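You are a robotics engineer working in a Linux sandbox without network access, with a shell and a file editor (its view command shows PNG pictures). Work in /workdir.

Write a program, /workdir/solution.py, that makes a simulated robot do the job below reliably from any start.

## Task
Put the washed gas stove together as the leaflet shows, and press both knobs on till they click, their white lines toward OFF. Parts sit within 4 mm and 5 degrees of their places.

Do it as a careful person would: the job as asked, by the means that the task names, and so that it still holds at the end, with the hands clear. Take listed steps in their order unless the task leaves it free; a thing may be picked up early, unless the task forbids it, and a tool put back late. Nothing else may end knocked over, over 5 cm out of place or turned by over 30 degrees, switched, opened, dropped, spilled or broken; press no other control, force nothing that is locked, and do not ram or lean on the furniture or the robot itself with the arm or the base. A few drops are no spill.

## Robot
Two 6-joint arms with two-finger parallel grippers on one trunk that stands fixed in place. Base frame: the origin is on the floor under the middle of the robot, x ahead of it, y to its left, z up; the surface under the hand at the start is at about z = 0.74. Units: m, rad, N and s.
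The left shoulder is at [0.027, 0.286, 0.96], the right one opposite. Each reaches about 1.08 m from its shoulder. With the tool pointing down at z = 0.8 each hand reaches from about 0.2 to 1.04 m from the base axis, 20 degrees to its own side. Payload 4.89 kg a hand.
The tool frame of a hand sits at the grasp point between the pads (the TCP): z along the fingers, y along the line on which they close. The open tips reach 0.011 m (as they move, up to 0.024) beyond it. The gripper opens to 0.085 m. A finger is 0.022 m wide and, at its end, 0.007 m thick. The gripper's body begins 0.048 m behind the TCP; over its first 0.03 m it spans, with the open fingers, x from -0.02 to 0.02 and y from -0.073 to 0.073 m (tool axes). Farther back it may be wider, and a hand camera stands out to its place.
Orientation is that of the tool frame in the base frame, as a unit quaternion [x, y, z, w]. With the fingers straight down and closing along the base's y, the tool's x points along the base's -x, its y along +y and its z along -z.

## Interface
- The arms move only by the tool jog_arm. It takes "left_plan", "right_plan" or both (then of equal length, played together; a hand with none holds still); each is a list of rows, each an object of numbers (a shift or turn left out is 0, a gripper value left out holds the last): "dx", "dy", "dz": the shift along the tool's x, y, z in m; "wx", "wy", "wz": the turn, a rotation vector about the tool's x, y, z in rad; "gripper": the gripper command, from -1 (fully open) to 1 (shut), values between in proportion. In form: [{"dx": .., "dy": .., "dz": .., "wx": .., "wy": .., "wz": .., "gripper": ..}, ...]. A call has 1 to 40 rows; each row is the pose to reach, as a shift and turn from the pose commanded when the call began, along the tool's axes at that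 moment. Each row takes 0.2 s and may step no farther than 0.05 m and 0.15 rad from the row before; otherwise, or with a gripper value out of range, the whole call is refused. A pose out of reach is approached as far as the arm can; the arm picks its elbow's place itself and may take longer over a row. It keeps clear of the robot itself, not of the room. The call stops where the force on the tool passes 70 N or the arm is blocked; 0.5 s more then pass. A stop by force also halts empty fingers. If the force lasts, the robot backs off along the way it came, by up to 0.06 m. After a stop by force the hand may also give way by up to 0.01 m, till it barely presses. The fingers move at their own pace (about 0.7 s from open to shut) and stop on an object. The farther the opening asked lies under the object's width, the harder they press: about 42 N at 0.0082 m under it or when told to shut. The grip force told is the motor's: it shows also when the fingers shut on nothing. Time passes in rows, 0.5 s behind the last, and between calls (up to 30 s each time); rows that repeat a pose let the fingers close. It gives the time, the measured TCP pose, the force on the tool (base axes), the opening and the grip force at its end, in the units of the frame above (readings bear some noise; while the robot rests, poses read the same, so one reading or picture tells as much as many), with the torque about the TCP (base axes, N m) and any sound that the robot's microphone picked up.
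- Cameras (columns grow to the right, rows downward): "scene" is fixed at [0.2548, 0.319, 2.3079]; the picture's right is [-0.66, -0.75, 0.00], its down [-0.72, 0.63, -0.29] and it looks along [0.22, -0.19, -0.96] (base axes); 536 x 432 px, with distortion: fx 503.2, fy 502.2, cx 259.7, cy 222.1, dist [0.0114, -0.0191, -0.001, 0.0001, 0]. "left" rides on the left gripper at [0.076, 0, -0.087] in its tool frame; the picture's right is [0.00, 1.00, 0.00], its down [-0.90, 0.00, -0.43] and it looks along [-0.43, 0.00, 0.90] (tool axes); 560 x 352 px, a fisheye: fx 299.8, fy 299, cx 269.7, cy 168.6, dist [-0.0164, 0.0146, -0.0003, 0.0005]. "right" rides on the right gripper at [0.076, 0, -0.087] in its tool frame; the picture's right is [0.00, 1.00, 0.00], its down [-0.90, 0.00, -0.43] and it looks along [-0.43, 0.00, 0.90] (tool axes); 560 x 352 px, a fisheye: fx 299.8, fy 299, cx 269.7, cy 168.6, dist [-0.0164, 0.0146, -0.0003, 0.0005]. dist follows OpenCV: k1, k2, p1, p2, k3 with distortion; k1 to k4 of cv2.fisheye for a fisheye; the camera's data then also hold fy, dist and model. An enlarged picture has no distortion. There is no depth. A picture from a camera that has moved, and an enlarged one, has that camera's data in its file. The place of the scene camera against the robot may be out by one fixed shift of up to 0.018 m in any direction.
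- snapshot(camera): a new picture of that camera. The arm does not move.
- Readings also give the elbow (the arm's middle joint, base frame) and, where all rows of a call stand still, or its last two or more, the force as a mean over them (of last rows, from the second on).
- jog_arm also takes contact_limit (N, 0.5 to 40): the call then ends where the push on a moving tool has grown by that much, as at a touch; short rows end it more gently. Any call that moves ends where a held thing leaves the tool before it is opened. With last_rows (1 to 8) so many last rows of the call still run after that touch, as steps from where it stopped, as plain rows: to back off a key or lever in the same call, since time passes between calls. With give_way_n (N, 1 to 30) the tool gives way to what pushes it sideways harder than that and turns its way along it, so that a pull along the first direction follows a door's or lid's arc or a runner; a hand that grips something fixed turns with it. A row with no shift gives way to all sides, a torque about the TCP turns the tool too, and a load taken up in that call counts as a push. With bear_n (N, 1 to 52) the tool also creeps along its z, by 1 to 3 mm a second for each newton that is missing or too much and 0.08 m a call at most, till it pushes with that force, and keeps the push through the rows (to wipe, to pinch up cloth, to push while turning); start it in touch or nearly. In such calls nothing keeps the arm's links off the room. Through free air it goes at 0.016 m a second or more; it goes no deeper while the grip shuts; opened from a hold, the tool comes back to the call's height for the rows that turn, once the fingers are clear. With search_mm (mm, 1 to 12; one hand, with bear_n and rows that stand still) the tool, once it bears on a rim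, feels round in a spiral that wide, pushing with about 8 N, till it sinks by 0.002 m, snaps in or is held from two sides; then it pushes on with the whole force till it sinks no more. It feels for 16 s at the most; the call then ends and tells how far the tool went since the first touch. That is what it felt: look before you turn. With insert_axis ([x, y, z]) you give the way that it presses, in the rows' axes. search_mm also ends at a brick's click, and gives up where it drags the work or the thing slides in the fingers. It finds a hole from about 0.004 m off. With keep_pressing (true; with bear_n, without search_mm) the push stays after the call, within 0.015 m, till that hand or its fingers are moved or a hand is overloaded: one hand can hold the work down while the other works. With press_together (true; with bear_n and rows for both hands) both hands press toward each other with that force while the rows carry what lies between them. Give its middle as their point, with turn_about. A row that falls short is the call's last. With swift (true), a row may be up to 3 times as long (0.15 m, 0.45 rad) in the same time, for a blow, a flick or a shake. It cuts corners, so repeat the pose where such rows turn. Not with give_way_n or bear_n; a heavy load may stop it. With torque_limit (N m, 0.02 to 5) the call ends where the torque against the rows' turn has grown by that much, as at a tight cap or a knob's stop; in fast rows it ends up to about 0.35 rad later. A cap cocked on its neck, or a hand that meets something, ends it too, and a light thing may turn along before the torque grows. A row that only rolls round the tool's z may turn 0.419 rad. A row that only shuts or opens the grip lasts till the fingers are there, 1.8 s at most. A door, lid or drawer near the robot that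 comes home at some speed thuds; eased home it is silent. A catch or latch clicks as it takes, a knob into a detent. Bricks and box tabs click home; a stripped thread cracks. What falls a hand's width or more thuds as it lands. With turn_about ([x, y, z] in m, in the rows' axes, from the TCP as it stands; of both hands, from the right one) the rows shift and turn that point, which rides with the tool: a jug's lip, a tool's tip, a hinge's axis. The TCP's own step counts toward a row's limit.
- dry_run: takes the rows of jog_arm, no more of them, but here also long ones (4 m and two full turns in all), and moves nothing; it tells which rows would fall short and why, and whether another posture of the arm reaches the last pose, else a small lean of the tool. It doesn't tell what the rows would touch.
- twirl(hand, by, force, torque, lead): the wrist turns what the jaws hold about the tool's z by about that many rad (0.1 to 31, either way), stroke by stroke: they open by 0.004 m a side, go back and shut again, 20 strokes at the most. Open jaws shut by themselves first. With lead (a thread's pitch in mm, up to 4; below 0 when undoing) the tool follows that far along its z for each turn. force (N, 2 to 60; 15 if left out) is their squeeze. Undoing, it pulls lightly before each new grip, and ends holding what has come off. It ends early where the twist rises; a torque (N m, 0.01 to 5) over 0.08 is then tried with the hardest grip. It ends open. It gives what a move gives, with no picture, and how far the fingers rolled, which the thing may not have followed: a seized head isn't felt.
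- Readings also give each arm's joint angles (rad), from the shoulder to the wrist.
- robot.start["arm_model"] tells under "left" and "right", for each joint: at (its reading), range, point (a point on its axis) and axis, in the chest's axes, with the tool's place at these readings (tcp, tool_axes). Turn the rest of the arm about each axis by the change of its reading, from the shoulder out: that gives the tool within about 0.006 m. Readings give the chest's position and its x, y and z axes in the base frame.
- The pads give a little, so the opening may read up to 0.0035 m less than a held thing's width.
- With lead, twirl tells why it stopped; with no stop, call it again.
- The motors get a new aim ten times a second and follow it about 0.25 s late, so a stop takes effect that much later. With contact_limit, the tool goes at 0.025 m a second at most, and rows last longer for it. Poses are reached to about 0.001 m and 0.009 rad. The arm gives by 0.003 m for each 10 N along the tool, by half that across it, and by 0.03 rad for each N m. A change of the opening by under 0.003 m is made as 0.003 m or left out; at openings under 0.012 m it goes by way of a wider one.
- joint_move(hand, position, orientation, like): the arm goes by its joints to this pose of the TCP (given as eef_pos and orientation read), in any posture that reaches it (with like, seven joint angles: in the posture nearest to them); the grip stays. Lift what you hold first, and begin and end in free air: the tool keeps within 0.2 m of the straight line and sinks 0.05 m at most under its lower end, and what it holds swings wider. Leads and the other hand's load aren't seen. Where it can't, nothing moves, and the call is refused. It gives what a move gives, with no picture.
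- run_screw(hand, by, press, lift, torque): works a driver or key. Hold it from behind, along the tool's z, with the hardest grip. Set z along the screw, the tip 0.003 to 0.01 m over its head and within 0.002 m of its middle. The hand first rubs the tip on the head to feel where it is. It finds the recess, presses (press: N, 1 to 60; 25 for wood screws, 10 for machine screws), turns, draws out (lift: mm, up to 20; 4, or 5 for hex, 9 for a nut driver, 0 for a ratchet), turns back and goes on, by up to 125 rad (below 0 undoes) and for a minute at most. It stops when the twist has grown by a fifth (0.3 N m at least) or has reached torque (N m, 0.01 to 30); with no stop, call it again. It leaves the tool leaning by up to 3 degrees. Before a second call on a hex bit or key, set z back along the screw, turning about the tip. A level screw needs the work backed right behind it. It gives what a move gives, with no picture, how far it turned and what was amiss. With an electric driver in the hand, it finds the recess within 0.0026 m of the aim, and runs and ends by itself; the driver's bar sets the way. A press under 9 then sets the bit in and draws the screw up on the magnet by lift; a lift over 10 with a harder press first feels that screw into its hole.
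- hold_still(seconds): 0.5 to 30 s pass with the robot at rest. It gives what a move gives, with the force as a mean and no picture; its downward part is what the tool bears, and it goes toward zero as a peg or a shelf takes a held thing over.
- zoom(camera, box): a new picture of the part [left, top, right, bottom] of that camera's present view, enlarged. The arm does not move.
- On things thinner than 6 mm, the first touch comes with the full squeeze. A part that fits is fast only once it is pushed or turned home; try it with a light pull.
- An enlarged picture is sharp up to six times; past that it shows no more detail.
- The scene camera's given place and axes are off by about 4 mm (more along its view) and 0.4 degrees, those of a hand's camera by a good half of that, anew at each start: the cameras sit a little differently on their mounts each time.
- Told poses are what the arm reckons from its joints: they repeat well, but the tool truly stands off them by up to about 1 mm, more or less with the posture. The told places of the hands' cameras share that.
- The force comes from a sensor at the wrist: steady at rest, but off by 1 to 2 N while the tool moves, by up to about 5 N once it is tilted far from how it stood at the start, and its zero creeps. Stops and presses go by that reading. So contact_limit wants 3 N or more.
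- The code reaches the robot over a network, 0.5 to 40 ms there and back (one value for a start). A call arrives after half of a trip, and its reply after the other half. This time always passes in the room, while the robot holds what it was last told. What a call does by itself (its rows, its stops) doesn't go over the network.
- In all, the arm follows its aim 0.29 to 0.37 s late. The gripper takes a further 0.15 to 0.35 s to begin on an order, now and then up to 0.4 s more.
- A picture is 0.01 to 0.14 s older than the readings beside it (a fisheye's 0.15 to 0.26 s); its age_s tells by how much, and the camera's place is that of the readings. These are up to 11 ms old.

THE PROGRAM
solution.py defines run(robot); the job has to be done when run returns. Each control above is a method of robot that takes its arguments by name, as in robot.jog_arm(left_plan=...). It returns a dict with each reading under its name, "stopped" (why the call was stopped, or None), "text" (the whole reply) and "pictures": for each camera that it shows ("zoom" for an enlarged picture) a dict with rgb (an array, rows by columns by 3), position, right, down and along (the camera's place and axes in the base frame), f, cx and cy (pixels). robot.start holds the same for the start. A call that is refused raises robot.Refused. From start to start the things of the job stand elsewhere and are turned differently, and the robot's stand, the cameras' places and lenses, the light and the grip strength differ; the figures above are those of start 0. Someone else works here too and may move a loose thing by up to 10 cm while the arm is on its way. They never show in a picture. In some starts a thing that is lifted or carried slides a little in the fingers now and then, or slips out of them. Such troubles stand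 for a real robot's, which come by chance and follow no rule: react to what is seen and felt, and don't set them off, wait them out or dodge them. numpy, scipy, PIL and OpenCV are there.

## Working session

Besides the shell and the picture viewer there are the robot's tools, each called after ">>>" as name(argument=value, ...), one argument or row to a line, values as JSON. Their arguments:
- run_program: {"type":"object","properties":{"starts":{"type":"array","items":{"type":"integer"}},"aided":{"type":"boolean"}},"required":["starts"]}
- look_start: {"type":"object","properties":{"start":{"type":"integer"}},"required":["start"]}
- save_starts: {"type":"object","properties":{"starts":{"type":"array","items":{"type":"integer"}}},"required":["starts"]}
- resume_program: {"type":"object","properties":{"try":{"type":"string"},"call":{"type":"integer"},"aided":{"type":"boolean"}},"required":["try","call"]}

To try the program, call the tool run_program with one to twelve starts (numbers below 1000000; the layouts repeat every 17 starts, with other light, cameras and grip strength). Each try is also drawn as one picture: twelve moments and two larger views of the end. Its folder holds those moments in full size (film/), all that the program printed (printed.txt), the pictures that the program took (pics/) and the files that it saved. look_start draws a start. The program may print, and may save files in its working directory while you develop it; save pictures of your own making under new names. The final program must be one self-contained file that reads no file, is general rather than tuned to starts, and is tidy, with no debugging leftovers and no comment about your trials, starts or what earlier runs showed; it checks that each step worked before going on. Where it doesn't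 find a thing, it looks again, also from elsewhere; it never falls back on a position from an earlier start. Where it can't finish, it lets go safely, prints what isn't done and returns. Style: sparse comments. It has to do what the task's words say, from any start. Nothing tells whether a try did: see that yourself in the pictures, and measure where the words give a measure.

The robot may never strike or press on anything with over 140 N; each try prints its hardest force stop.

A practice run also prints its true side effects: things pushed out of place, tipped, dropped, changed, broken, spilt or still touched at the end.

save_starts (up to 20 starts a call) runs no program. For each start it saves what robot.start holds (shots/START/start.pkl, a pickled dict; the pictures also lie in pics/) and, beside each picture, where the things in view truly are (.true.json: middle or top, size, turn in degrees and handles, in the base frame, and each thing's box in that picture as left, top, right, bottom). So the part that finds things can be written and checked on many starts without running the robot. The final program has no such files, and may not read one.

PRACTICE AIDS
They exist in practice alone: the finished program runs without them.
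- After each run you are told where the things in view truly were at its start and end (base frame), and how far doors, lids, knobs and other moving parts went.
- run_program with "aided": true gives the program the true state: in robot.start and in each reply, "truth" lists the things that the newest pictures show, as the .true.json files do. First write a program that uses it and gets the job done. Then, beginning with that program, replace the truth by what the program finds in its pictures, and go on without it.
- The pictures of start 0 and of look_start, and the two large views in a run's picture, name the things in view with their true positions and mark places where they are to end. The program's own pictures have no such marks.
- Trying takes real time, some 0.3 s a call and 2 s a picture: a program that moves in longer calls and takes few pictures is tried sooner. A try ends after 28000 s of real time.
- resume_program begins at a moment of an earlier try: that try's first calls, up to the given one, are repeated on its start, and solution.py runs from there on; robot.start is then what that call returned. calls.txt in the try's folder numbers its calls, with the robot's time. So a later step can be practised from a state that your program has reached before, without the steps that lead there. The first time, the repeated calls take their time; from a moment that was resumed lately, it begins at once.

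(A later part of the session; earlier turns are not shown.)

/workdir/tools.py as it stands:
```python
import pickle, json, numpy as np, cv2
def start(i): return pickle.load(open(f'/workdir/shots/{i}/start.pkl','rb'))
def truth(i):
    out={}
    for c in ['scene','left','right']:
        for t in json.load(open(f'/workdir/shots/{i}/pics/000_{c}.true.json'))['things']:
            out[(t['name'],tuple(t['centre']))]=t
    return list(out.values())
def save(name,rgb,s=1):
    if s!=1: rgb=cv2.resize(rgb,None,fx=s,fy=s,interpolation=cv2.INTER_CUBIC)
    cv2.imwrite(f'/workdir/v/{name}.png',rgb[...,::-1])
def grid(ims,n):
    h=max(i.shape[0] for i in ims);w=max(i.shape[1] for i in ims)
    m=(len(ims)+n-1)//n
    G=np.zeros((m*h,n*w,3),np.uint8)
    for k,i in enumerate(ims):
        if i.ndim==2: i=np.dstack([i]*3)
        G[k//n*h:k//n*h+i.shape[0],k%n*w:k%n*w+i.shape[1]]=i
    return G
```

View /workdir/v/a.png

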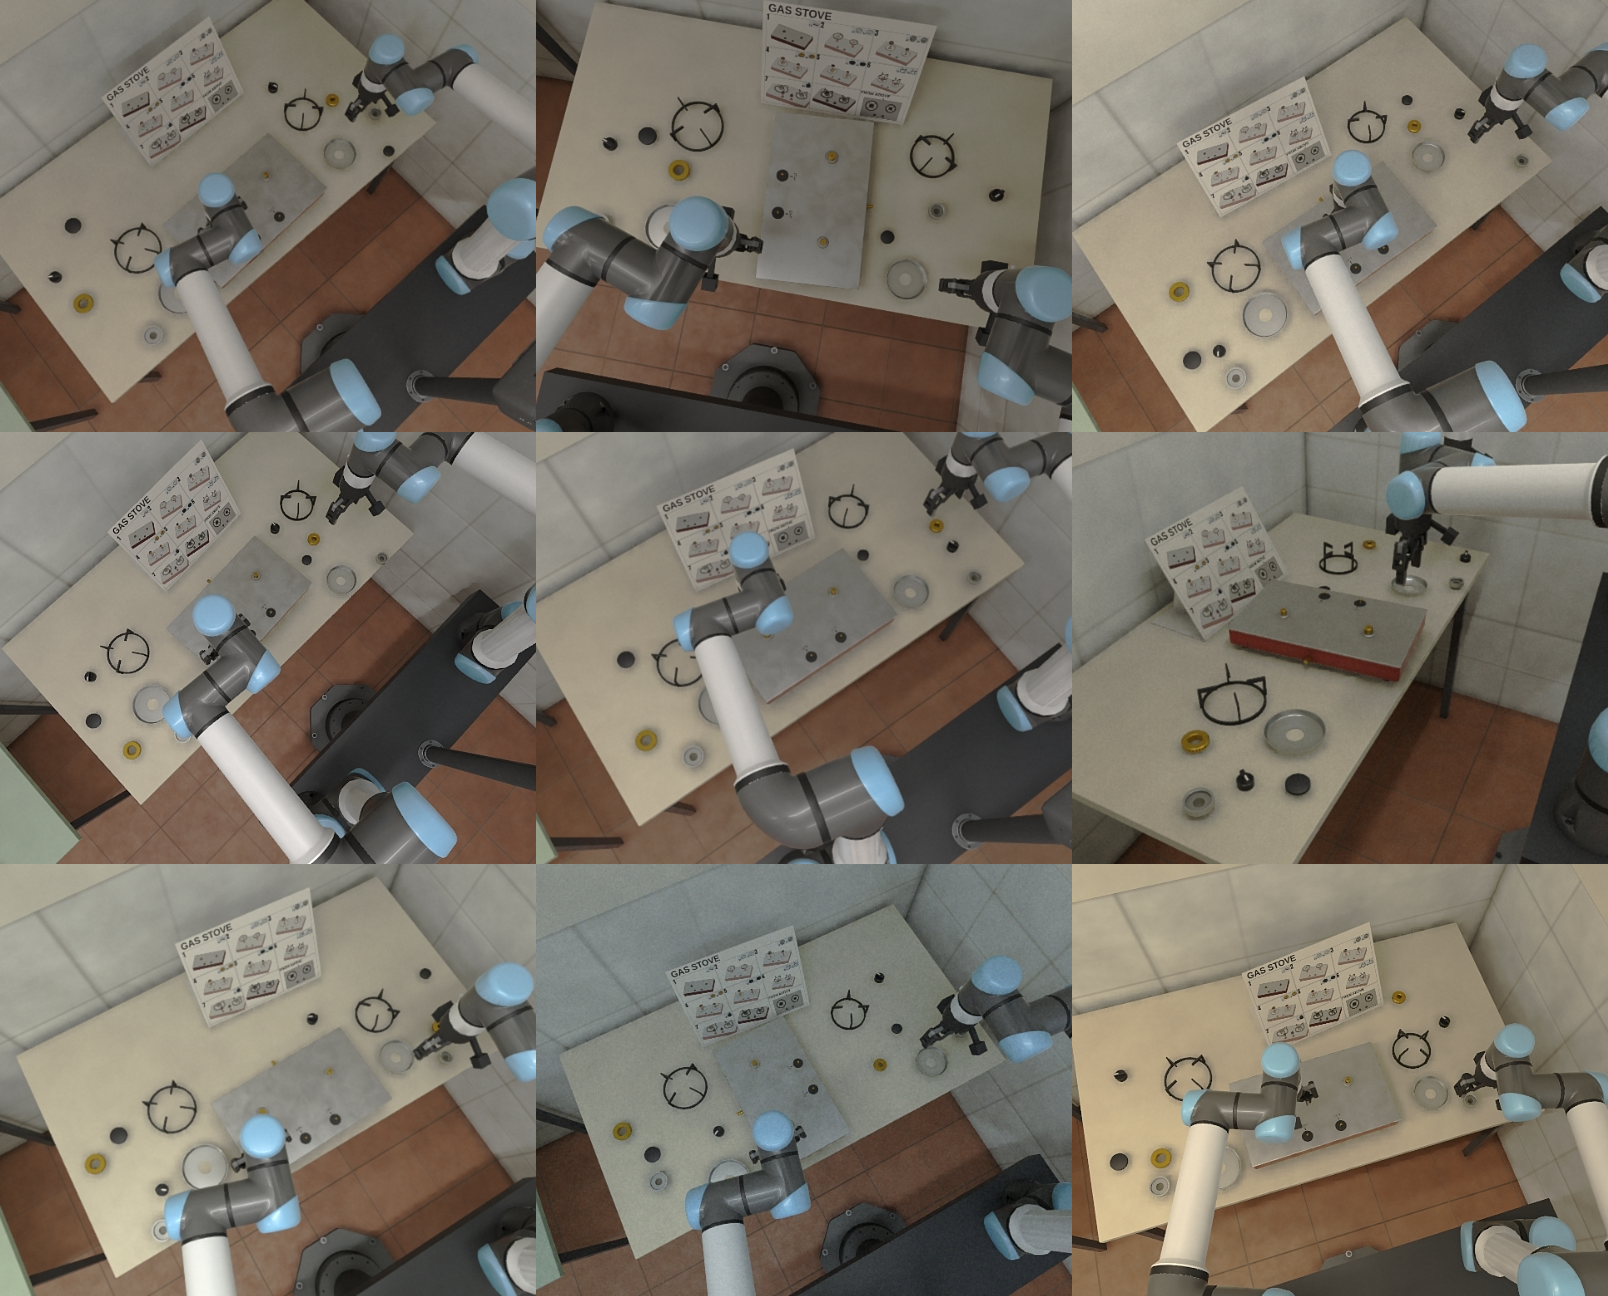

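View /workdir/v/b.png

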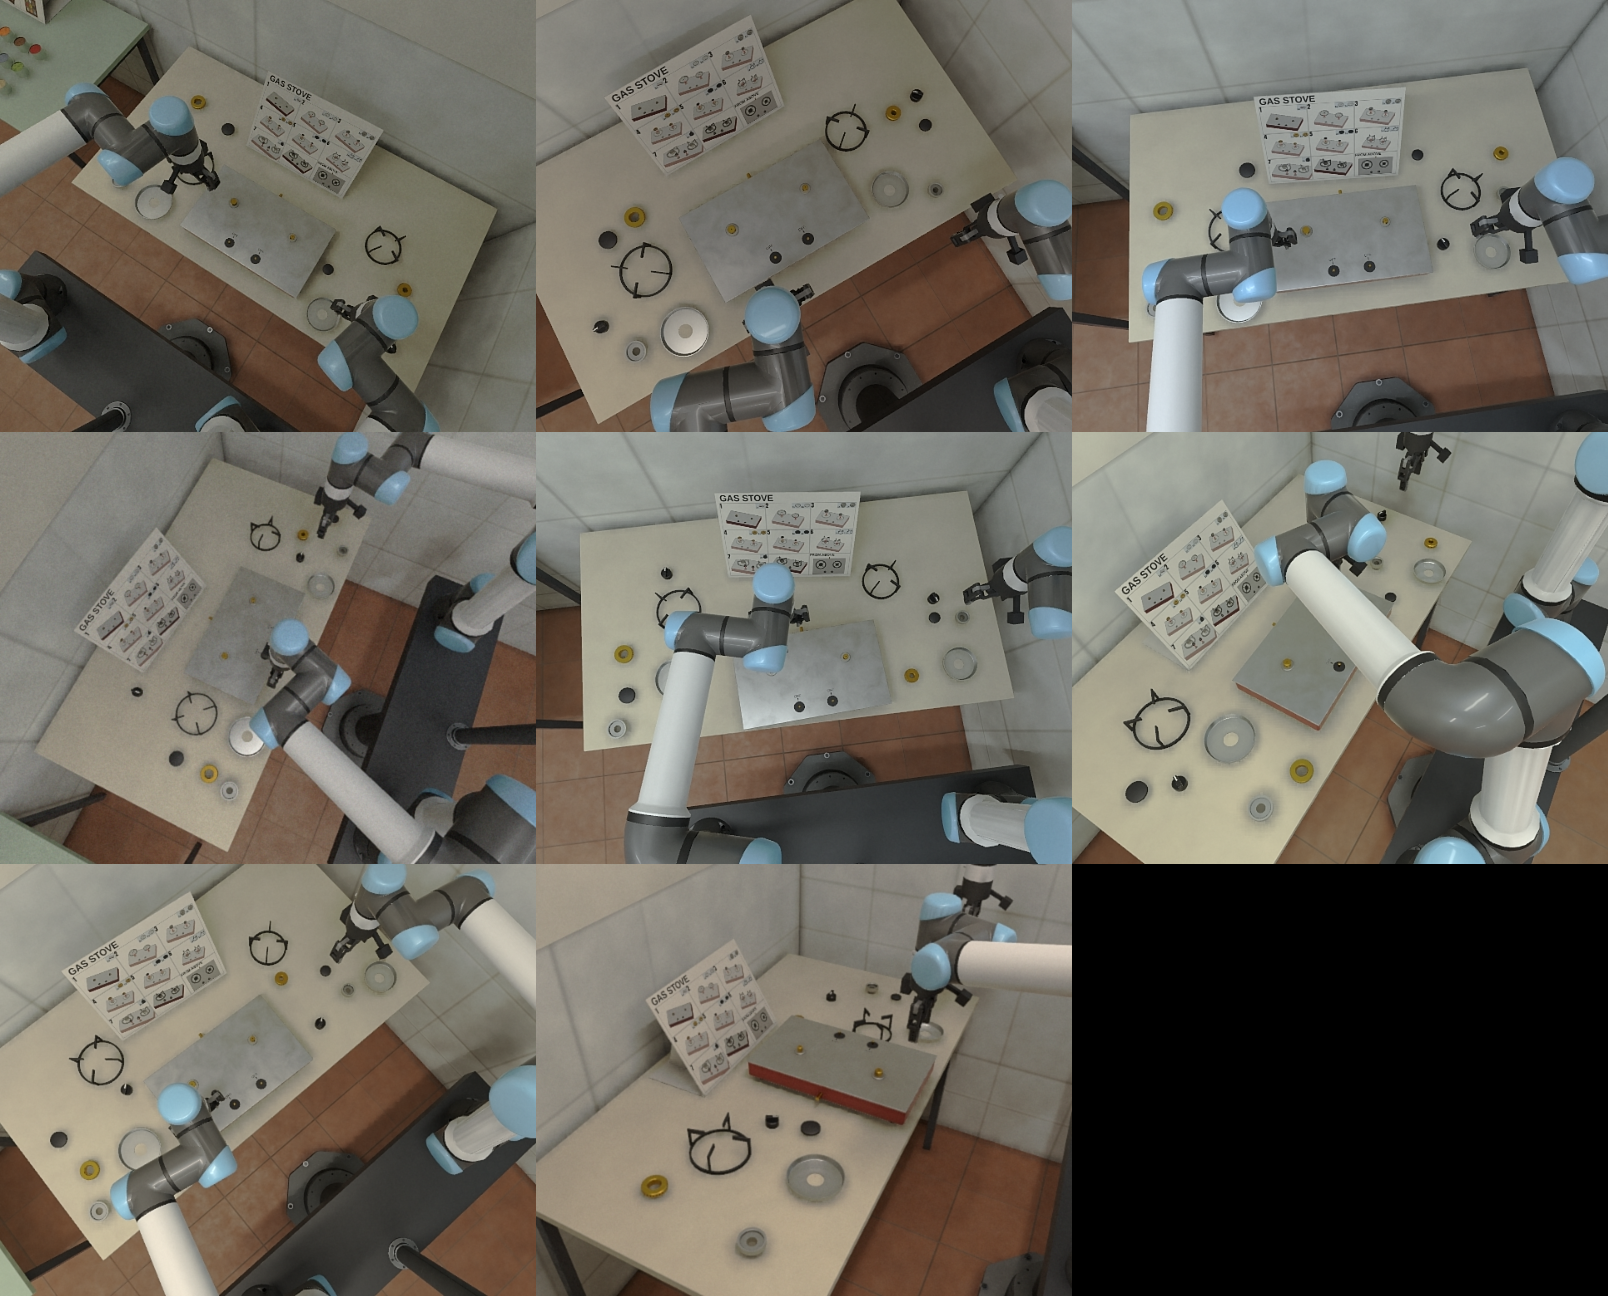

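```bash
cd /workdir; cat > explib.py <<'E'
import numpy as np, cv2, pickle
from scipy.spatial.transform import Rotation as Rot
def down(yaw,pitch=0):
    return Rot.from_euler('z',yaw).as_matrix()@Rot.from_euler('y',pitch).as_matrix()@np.diag([-1.,1,-1])
class B:
    def __init__(s,robot):
        s.r=robot; s.last=robot.start; s.n=0
    def pose(s,h):
        return np.array(s.last[h+'_eef_pos']),Rot.from_quat(s.last[h+'_orientation']).as_matrix()
    def rows(s,h,p,R,step=0.045,grip=None,n=None):
        p0,R0=s.pose(h)
        d=R0.T@(np.array(p)-p0); w=Rot.from_matrix(R0.T@R).as_rotvec()
        n=n or max(1,int(np.ceil(max(np.linalg.norm(d)/step,np.linalg.norm(w)/0.14))))
        out=[]
        for k in range(1,n+1):
            r=dict(zip(['dx','dy','dz','wx','wy','wz'],map(float,np.r_[d,w]*k/n)))
            if grip is not None: r['gripper']=grip
            out.append(r)
        return out
    def go(s,h,p,R,step=0.045,grip=None,**k):
        s.last=s.r.jog_arm(**{h+'_plan':s.rows(h,p,R,step,grip)},**k)
        pp,RR=s.pose(h)
        print('go',h,np.round(p,4),'err',np.round((pp-p)*1000,1),np.round(np.degrees(Rot.from_matrix(RR@R.T).as_rotvec()),2),s.last['stopped'],s.last[h+'_wrist_force'],s.last[h+'_width'],s.last['time'],list(s.last.get('pictures',{})))
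        return s.last
    def keep(s,name,res):
        pickle.dump(res,open(name+'.pkl','wb'))
        return res
    def snap(s,cam,name):
        return s.keep(name,s.r.snapshot(camera=cam))
    def zoom(s,cam,box,name):
        return s.keep(name,s.r.zoom(camera=cam,box=box))
def project(c,P):
    P=np.asarray(P,float)-c['position']
    x,y,z=P@c['right'],P@c['down'],P@c['along']
    if c.get('model')=='fisheye':
        r=np.hypot(x,y)+1e-12; t=np.arctan2(r,z); k=c['dist']
        td=t*(1+k[0]*t**2+k[1]*t**4+k[2]*t**6+k[3]*t**8)
        a,b=x*td/r,y*td/r
    else:
        a,b=x/z,y/z
        if c.get('model')=='radial':
            k=c['dist'];r2=a*a+b*b;g=1+k[0]*r2+k[1]*r2*r2+k[4]*r2**3
            a,b=a*g+2*k[2]*a*b+k[3]*(r2+2*a*a),b*g+k[2]*(r2+2*b*b)+2*k[3]*a*b
    return np.stack([c['cx']+c['f']*a,c['cy']+c.get('fy',c['f'])*b],-1)
E
cat explib.py > solution.py; cat >> solution.py <<'E'
def run(robot):
    b=B(robot)
    print(robot.start.keys()); print(robot.start.get('truth'))
    r=b.zoom('scene',[220,0,410,130],'z0')
    print(r['text'],r.keys(),{k:v for k,v in r['pictures']['zoom'].items() if k!='rgb'})
    # leaflet through the hand camera
    b.go('left',[0.80,0.0,1.10],down(0,-0.3))
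    print(b.last['text'])
    r=b.snap('left','l0')
    print(r['text'],r.keys(),{k:v for k,v in r['pictures']['left'].items() if k!='rgb'})
    r=b.zoom('left',[140,20,420,220],'l1')
    print(r['text'],r.keys(),{k:v for k,v in r['pictures']['zoom'].items() if k!='rgb'})
    b.go('left',[0.55,0.45,1.10],down(0))
    for i in range(3):
        for j in range(3):
            x=225+j*54;y=8+i*34+j*5
            b.zoom('scene',[x-8,max(0,y-5),x+64,y+50],f's{i}{j}')
E
```

```text
(no output)
```

>>> run_program(
  starts=[1],
  aided=true,
)

```text
start 1: the program ran to its end; ended at 6 s after 14 calls; force stops 0; side effects: none; picture: runs/002_start1/film.png
truly, at the start (base frame, m): gas stove middle [0.734, -0.068, 0.783], turned -176.0 degrees; large drip pan middle [0.589, 0.332, 0.748], turned -110.0 degrees; large burner base middle [0.562, 0.523, 0.753], turned 177.0 degrees; large flame ring middle [0.755, 0.341, 0.749], turned 149.0 degrees; large burner cap middle [0.838, 0.453, 0.748], turned 149.0 degrees; large pan support middle [0.895, 0.319, 0.771], turned -89.0 degrees; small drip pan middle [0.563, -0.34, 0.748], turned 82.0 degrees; small burner base middle [0.766, -0.395, 0.753], turned 117.0 degrees; small flame ring middle [0.548, -0.602, 0.749], turned 66.0 degrees; small burner cap middle [0.67, -0.272, 0.748], turned -10.0 degrees; small pan support middle [0.926, -0.365, 0.771], turned 103.0 degrees; stove knob middle [0.796, 0.553, 0.754], turned -22.0 degrees; stove knob middle [0.844, -0.559, 0.754], turned 45.0 degrees
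truly, at the end (base frame, m): gas stove middle [0.734, -0.068, 0.783], turned -176.0 degrees; large drip pan middle [0.589, 0.332, 0.748], turned -110.0 degrees; large burner base middle [0.562, 0.523, 0.753], turned 177.0 degrees; large flame ring middle [0.755, 0.341, 0.749], turned 149.0 degrees; large burner cap middle [0.838, 0.453, 0.748], turned 149.0 degrees; large pan support middle [0.895, 0.319, 0.771], turned -89.0 degrees; small drip pan middle [0.563, -0.34, 0.748], turned 82.0 degrees; small burner base middle [0.766, -0.395, 0.753], turned 117.0 degrees; small flame ring middle [0.548, -0.602, 0.749], turned 66.0 degrees; small burner cap middle [0.67, -0.272, 0.748], turned -10.0 degrees; small pan support middle [0.926, -0.365, 0.771], turned 103.0 degrees; stove knob middle [0.796, 0.553, 0.754], turned -22.0 degrees; stove knob middle [0.844, -0.559, 0.754], turned 45.0 degrees
oot_top_z': [0.74, 0.803]}, {'name': 'stove knob', 'centre': [0.796, 0.553, 0.754], 'size': [0.036, 0.036, 0.029], 'yaw': -22.0, 'tilt': 0, 'foot_top_z': [0.74, 0.769]}, {'name': 'stove knob', 'centre': [0.844, -0.559, 0.754], 'size': [0.036, 0.036, 0.029], 'yaw': 45.0, 'tilt': 0, 'foot_top_z': [0.74, 0.769]}]
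2.83 times; it has an f, cx and cy of its own dict_keys(['stopped', 'text', '2.83 times; it has an f, cx and cy of its own', 'truth', 'pictures']) {'position': array([ 0.4961, -0.0323,  1.9973]), 'right': array([ 0.1825, -0.9832,  0.    ]), 'down': array([-0.9729, -0.1806, -0.1441]), 'along': array([ 0.1417,  0.0263, -0.9896]), 'f': 1261.9, 'cx': 112.0, 'cy': 638.8, 'age_s': 0.086}
go left [0.8 0.  1.1] err [-0.3 -0.1  0.1] [-0.13  0.28  0.1 ] None [-0.6, -0.3, -0.2] 0.0853 2.0 []
time: 2.0
left_eef_pos: [0.7997, -0.0001, 1.1001]
left_orientation: [-0.001, 0.989, -0.001, 0.147]
left_wrist_force: [-0.6, -0.3, -0.2]
left_ft_torque: [0.06, -0.05, -0.01]
left_width: 0.0853
left_finger_force: 0.1
left_joint angles: [0.389, 0.757, 0.0, 0.721, 1.754, 1.679, 0.375]
left_elbow: [0.3281, 0.3031, 1.2691]
right_eef_pos: [0.5407, -0.3861, 1.0868]
right_orientation: [0.0, 1.0, -0.002, 0.001]
right_wrist_force: [-0.5, 0.4, -0.2]
right_ft_torque: [-0.07, -0.06, 0.0]
right_width: 0.0853
right_finger_force: 0.1
right_joint angles: [-0.211, -0.059, 0.0, 1.773, 1.716, 1.573, -0.209]
right_elbow: [0.037, -0.408, 1.384]
left joints allow a turn about the tool's z of: [3.316, -2.618]
chest position: [0.0, 0.0, 0.9599]
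chest axes: [[1.0, -0.0001, 0.0001], [0.0001, 1.0, 0.0], [-0.0001, 0.0, 1.0]]
taken dict_keys(['stopped', 'text', 'taken', 'truth', 'pictures']) {'position': array([ 7.0150e-01, -2.0000e-04,  1.1621e+00]), 'right': array([-0.0011,  1.    , -0.0023]), 'down': array([0.7383, 0.0024, 0.6744]), 'along': array([ 0.6744, -0.0009, -0.7383]), 'f': 299.8, 'cx': 269.7, 'cy': 168.6, 'fy': 299.0, 'dist': array([-0.0164,  0.0146, -0.0003,  0.0005]), 'model': 'fisheye', 'age_s': 0.233}
1.67 times; it has an f, cx and cy of its own dict_keys(['stopped', 'text', '1.67 times; it has an f, cx and cy of its own', 'truth', 'pictures']) {'position': array([ 7.0150e-01, -2.0000e-04,  1.1621e+00]), 'right': array([-0.0011,  1.    , -0.0023]), 'down': array([0.7383, 0.0024, 0.6744]), 'along': array([ 0.6744, -0.0009, -0.7383]), 'f': 499.6, 'cx': 255.4, 'cy': 383.0, 'age_s': 0.233}
go left [0.55 0.45 1.1 ] err [ 1.1  0.9 -0.6] [ 0.   -0.34 -0.11] None [0.4, -0.2, -0.1] 0.0853 5.9 []
```

```bash
cd /workdir; ls -R runs/002_start1 | head -80; cat runs/002_start1/calls.txt
```

```text
runs/002_start1:
calls.txt
film
film.png
l0.pkl
l1.pkl
pics
printed.txt
s00.pkl
s01.pkl
s02.pkl
s10.pkl
s11.pkl
s12.pkl
s20.pkl
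s21.pkl
s22.pkl
solution.py
z0.pkl

runs/002_start1/film:
00_0s.png
01_0s.png
02_0s.png
03_6s.png
04_6s.png
05_6s.png
06_6s.png
07_6s.png
08_6s.png
09_6s.png
10_6s.png
11_6s.png

runs/002_start1/pics:
000_left.json
000_left.png
000_right.json
000_right.png
000_scene.json
000_scene.png
001_zoom.json
001_zoom.png
003_left.json
003_left.png
004_zoom.json
004_zoom.png
007_zoom.json
007_zoom.png
008_zoom.json
008_zoom.png
009_zoom.json
009_zoom.png
010_zoom.json
010_zoom.png
011_zoom.json
011_zoom.png
012_zoom.json
012_zoom.png
013_zoom.json
013_zoom.png
014_zoom.json
014_zoom.png
015_zoom.json
015_zoom.png
1 0.0 s zoom
2 2.0 s jog_arm
3 2.0 s snapshot
4 2.0 s zoom
5 5.9 s jog_arm
6 5.9 s zoom
7 5.9 s zoom
8 5.9 s zoom
9 5.9 s zoom
10 5.9 s zoom
11 6.0 s zoom
12 6.0 s zoom
13 6.0 s zoom
14 6.0 s zoom
```

```bash
cd /workdir; python3 -c "
from tools import *
ims=[pickle.load(open(f'runs/002_start1/s{i}{j}.pkl','rb'))['pictures']['zoom']['rgb'] for i in range(3) for j in range(3)]
print(ims[0].shape)
save('a',grid(ims,3))
"
```

```text
(434, 536, 3)
```

View /workdir/v/a.png

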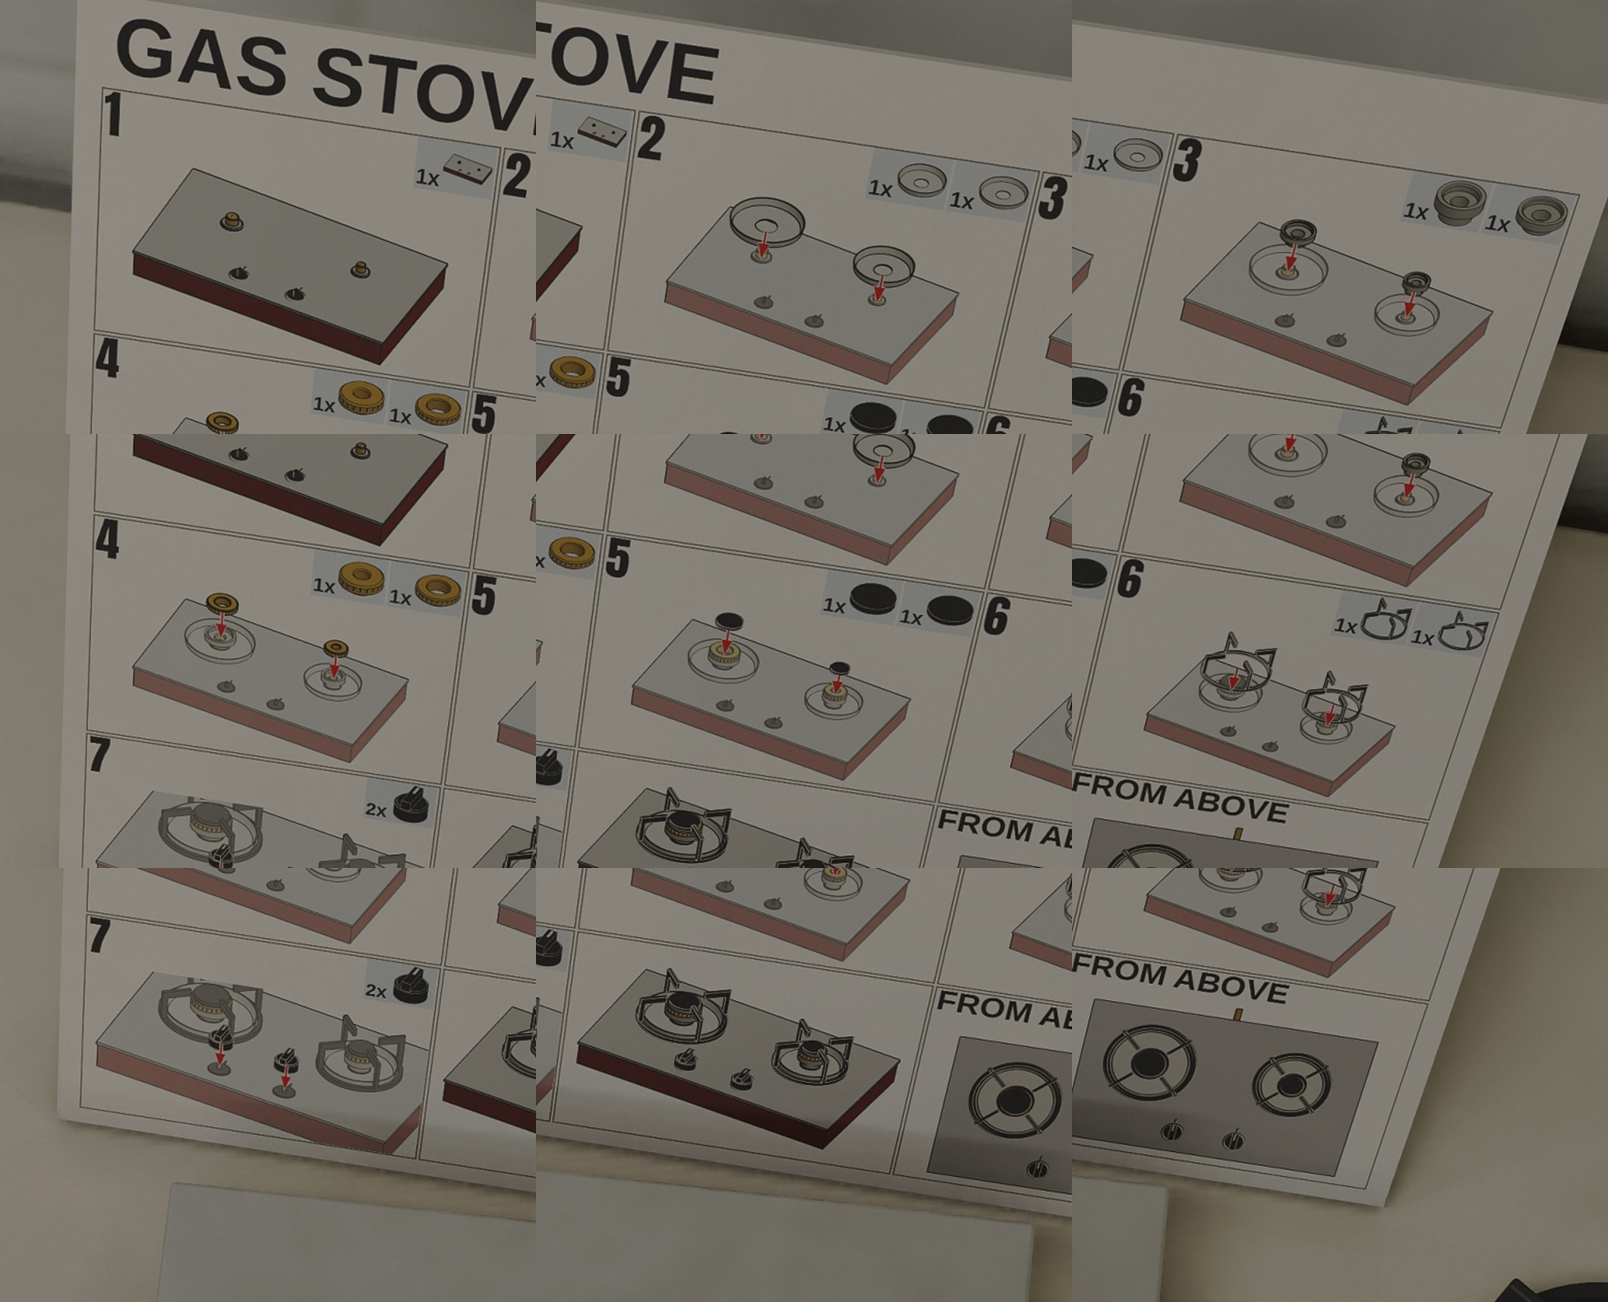

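View /workdir/runs/002_start1/pics/003_left.png

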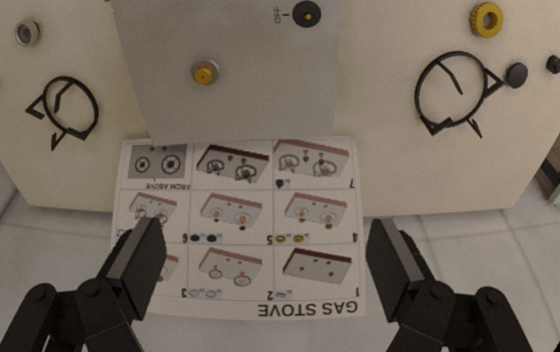

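```bash
cd /workdir; cat >> explib.py <<'E'
CAM=np.array([0.076,0,-0.087]); ALONG=np.array([-0.43,0,0.903])
def view(b,h,P,dist,yaw,elev,name,half):
    R=down(yaw,np.radians(25.5-(90-elev)))
    a=R@ALONG
    p=np.array(P)-a*dist-R@CAM
    b.go(h,p,R)
    c=dict(position=p+R@CAM)
    w=max(47,half/dist*300)
    return b.zoom(h,[int(270-w),int(169-w),int(270+w),int(169+w)],name)
E
cat explib.py > solution.py; cat >> solution.py <<'E'
def run(robot):
    b=B(robot)
    T={t['name']+('L' if t['centre'][1]>0 else 'R'):t for t in robot.start['truth']}
    for k,t in T.items():
        if 'gas' in k or 'leaf' in k: continue
        h='left' if k[-1]=='L' else 'right'
        nm=k.replace(' ','_')
        half=t['size'][0]*0.62
        d=0.22 if half>0.06 else 0.17
        view(b,h,t['centre'],d,0,90,nm+'_top',half)
        view(b,h,t['centre'],d+0.03,0,55,nm+'_obl',half)
        p,R=b.pose(h); b.go(h,[p[0],p[1],0.95],down(0))
    b.go('right',[0.5,-0.5,1.0],down(0))
    s=np.array(T['gas stoveL']['centre'])
    for nm,P in dict(a=[s[0]+0.045,s[1]+0.12,0.81],b=[s[0]+0.045,s[1]-0.11,0.81],c=[s[0]-0.09,s[1]+0.045,0.805],d=[s[0]-0.09,s[1]-0.045,0.805]).items():
        view(b,'left',P,0.17,0,90,'stove'+nm+'_top',0.045)
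        view(b,'left',P,0.2,0,50,'stove'+nm+'_obl',0.045)
    view(b,'left',[s[0],s[1],0.8],0.4,0,90,'stove_all',0.2)
    b.snap('left','stove_snap')
E
```

```text
(no output)
```

>>> run_program(
  starts=[4],
  aided=true,
)

```text
start 4: the program ran to its end; ended at 82 s after 80 calls; force stops 0; side effects: none; picture: runs/003_start4/film.png
truly, at the start (base frame, m): gas stove middle [0.642, 0.01, 0.783], turned -90.0 degrees; large drip pan middle [0.582, 0.343, 0.748], turned 90.0 degrees; large burner base middle [0.492, 0.49, 0.753], turned -172.0 degrees; large flame ring middle [0.608, 0.576, 0.749], turned 93.0 degrees; large burner cap middle [0.854, 0.507, 0.748], turned 92.0 degrees; large pan support middle [0.754, 0.374, 0.771], turned 97.0 degrees; small drip pan middle [0.545, -0.326, 0.748], turned -52.0 degrees; small burner base middle [0.469, -0.513, 0.753], turned -177.0 degrees; small flame ring middle [0.681, -0.539, 0.749], turned 108.0 degrees; small burner cap middle [0.732, -0.282, 0.748], turned -154.0 degrees; small pan support middle [0.893, -0.34, 0.771], turned 176.0 degrees; stove knob middle [0.832, 0.188, 0.754], turned -166.0 degrees; stove knob middle [0.594, -0.535, 0.754], turned -68.0 degrees
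truly, at the end (base frame, m): gas stove middle [0.642, 0.01, 0.783], turned -90.0 degrees; large drip pan middle [0.582, 0.343, 0.748], turned 90.0 degrees; large burner base middle [0.492, 0.49, 0.753], turned -172.0 degrees; large flame ring middle [0.608, 0.576, 0.749], turned 93.0 degrees; large burner cap middle [0.854, 0.507, 0.748], turned 92.0 degrees; large pan support middle [0.754, 0.374, 0.771], turned 97.0 degrees; small drip pan middle [0.545, -0.326, 0.748], turned -52.0 degrees; small burner base middle [0.469, -0.513, 0.753], turned -177.0 degrees; small flame ring middle [0.681, -0.539, 0.749], turned 108.0 degrees; small burner cap middle [0.732, -0.282, 0.748], turned -154.0 degrees; small pan support middle [0.893, -0.34, 0.771], turned 176.0 degrees; stove knob middle [0.832, 0.188, 0.754], turned -166.0 degrees; stove knob middle [0.594, -0.535, 0.754], turned -68.0 degrees; leaflet middle [0.995, 0.0, 0.873], turned -98.0 degrees
0.34  0.  ] None [-0.6, -0.4, -0.1] 0.0853 45.0 []
go right [ 0.7633 -0.282   0.8068] err [-1.   1.1 -0.7] [-0.2   0.52  0.16] None [-1.9, -1.5, -1.3] 0.0853 47.0 []
go right [ 0.7067 -0.282   0.8387] err [-0.8 -1.1  0. ] [ 0.14 -0.02 -0.33] None [0.4, -0.1, 0.4] 0.0853 48.7 []
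go right [ 0.7059 -0.2831  0.95  ] err [ 0.1 -0.5  0.3] [ 0.11 -0.34  0.23] None [-0.6, -0.4, -0.5] 0.0853 50.0 []
go right [ 0.9243 -0.34    0.8798] err [-52.4  13.3  14.9] [ 0.05 -6.05  0.22] None [-1.4, -1.7, -1.2] 0.0853 51.8 []
go right [ 0.839  -0.34    0.9026] err [-0.6 -0.2  0.6] [ 0.01 -0.02 -0.11] None [0.0, 0.4, 0.6] 0.0853 53.5 []
go right [ 0.8384 -0.3402  0.95  ] err [ 0.1  0.1 -0.2] [ 0.11 -0.11 -0.11] None [-0.6, -0.1, -0.3] 0.0853 54.6 []
go left [0.8633 0.188  0.8128] err [-15.3  15.6  11.1] [-0.14 -2.43 -0.09] None [-0.9, 0.2, 1.0] 0.0853 56.9 []
go left [0.8067 0.188  0.8447] err [-0.3  0.3 -0.5] [-0.01  0.1   0.11] None [0.5, 0.0, -0.1] 0.0853 58.7 []
go left [0.8064 0.1883 0.95  ] err [-0.3  0.1  0.7] [0.23 0.   0.11] None [0.0, 0.4, -0.3] 0.0853 60.0 []
go right [ 0.6253 -0.535   0.8128] err [-0.1 -0.5  1.3] [-0.06  0.15  0.25] None [-1.0, -1.4, -1.6] 0.0853 62.2 []
go right [ 0.5687 -0.535   0.8447] err [-0.4 -0.1  0. ] [-0.23 -0.13 -0.02] None [0.3, 0.1, 0.3] 0.0853 63.9 []
go right [ 0.5683 -0.5351  0.95  ] err [0.5 0.4 0. ] [ 0.23  0.   -0.23] None [0.1, -0.5, -0.1] 0.0853 65.1 []
go right [ 0.5 -0.5  1. ] err [ 0.1 -0.9 -0.1] [ 0.23 -0.11 -0.23] None [-0.1, -0.7, -0.2] 0.0853 66.4 []
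go left [0.7183 0.13   0.8688] err [ 0.  -0.2  0.7] [-0.11  0.04  0.03] None [-0.6, 0.2, 1.6] 0.0853 67.8 []
go left [0.6539 0.13   0.8981] err [ 0.2  1.3 -0.6] [ 0.16  0.02 -0.33] None [0.2, -0.5, 0.0] 0.0853 69.5 []
go left [ 0.7183 -0.1     0.8688] err [-5.  13.2  1.9] [-0.17 -2.66  0.27] None [-0.5, 0.7, 1.1] 0.0853 71.6 []
go left [ 0.6539 -0.1     0.8981] err [ 1.1  0.6 -0. ] [-0.24  0.14  0.08] None [0.6, -0.2, -0.1] 0.0853 73.4 []
go left [0.5833 0.055  0.8638] err [ 0.1 -0.2  1.5] [ 0.06 -0.43 -0.25] None [-1.2, 0.0, 0.6] 0.0853 75.0 []
go left [0.5189 0.055  0.8931] err [ 0.2  0.3 -0.9] [0.11 0.36 0.01] None [0.6, -0.2, -0.3] 0.0853 76.7 []
go left [ 0.5833 -0.035   0.8638] err [-0.4 -0.4  0.7] [0.05 0.04 0.22] None [-1.3, 0.4, 0.8] 0.0853 78.3 []
go left [ 0.5189 -0.035   0.8931] err [ 0.2  0.9 -0.4] [-0.1  -0.2  -0.13] None [0.5, -0.2, -0.1] 0.0853 80.0 []
go left [0.6734 0.01   1.0888] err [-2.  -1.1 -3.5] [-0.05 -0.68 -0.22] None [-1.1, 0.0, 0.7] 0.0853 82.2 []
```

```bash
cd /workdir; cat >> tools.py <<'E'
def pk(run,name): return pickle.load(open(f'/workdir/runs/{run}/{name}.pkl','rb'))
def zp(run,name):
    p=pk(run,name)['pictures']; return p[list(p)[0]]
def gam(im,g=0.6): return (255*(im/255.)**g).astype(np.uint8)
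E
python3 -c "
from tools import *
r='003_start4'
for nm,names in dict(a=['large_drip_panL','large_burner_baseL','large_flame_ringL','large_burner_capL'],b=['small_drip_panR','small_burner_baseR','small_flame_ringR','small_burner_capR'],c=['large_pan_supportL','small_pan_supportR','stove_knobL','stove_knobR'],d=['stovea','stoveb','stovec','stoved']).items():
    ims=[gam(zp(r,n+s)['rgb']) for s in ['_top','_obl'] for n in names]
    print([i.shape for i in ims])
    save(nm,grid(ims,4))
"
```

```text
[(560, 560, 3), (560, 560, 3), (560, 560, 3), (560, 560, 3), (560, 560, 3), (560, 560, 3), (560, 560, 3), (560, 560, 3)]
[(560, 560, 3), (560, 560, 3), (560, 560, 3), (560, 560, 3), (560, 560, 3), (560, 560, 3), (560, 560, 3), (560, 560, 3)]
[(560, 560, 3), (560, 560, 3), (560, 560, 3), (560, 560, 3), (560, 560, 3), (560, 560, 3), (560, 560, 3), (560, 560, 3)]
[(560, 560, 3), (560, 560, 3), (560, 560, 3), (560, 560, 3), (560, 560, 3), (560, 560, 3), (560, 560, 3), (560, 560, 3)]
```

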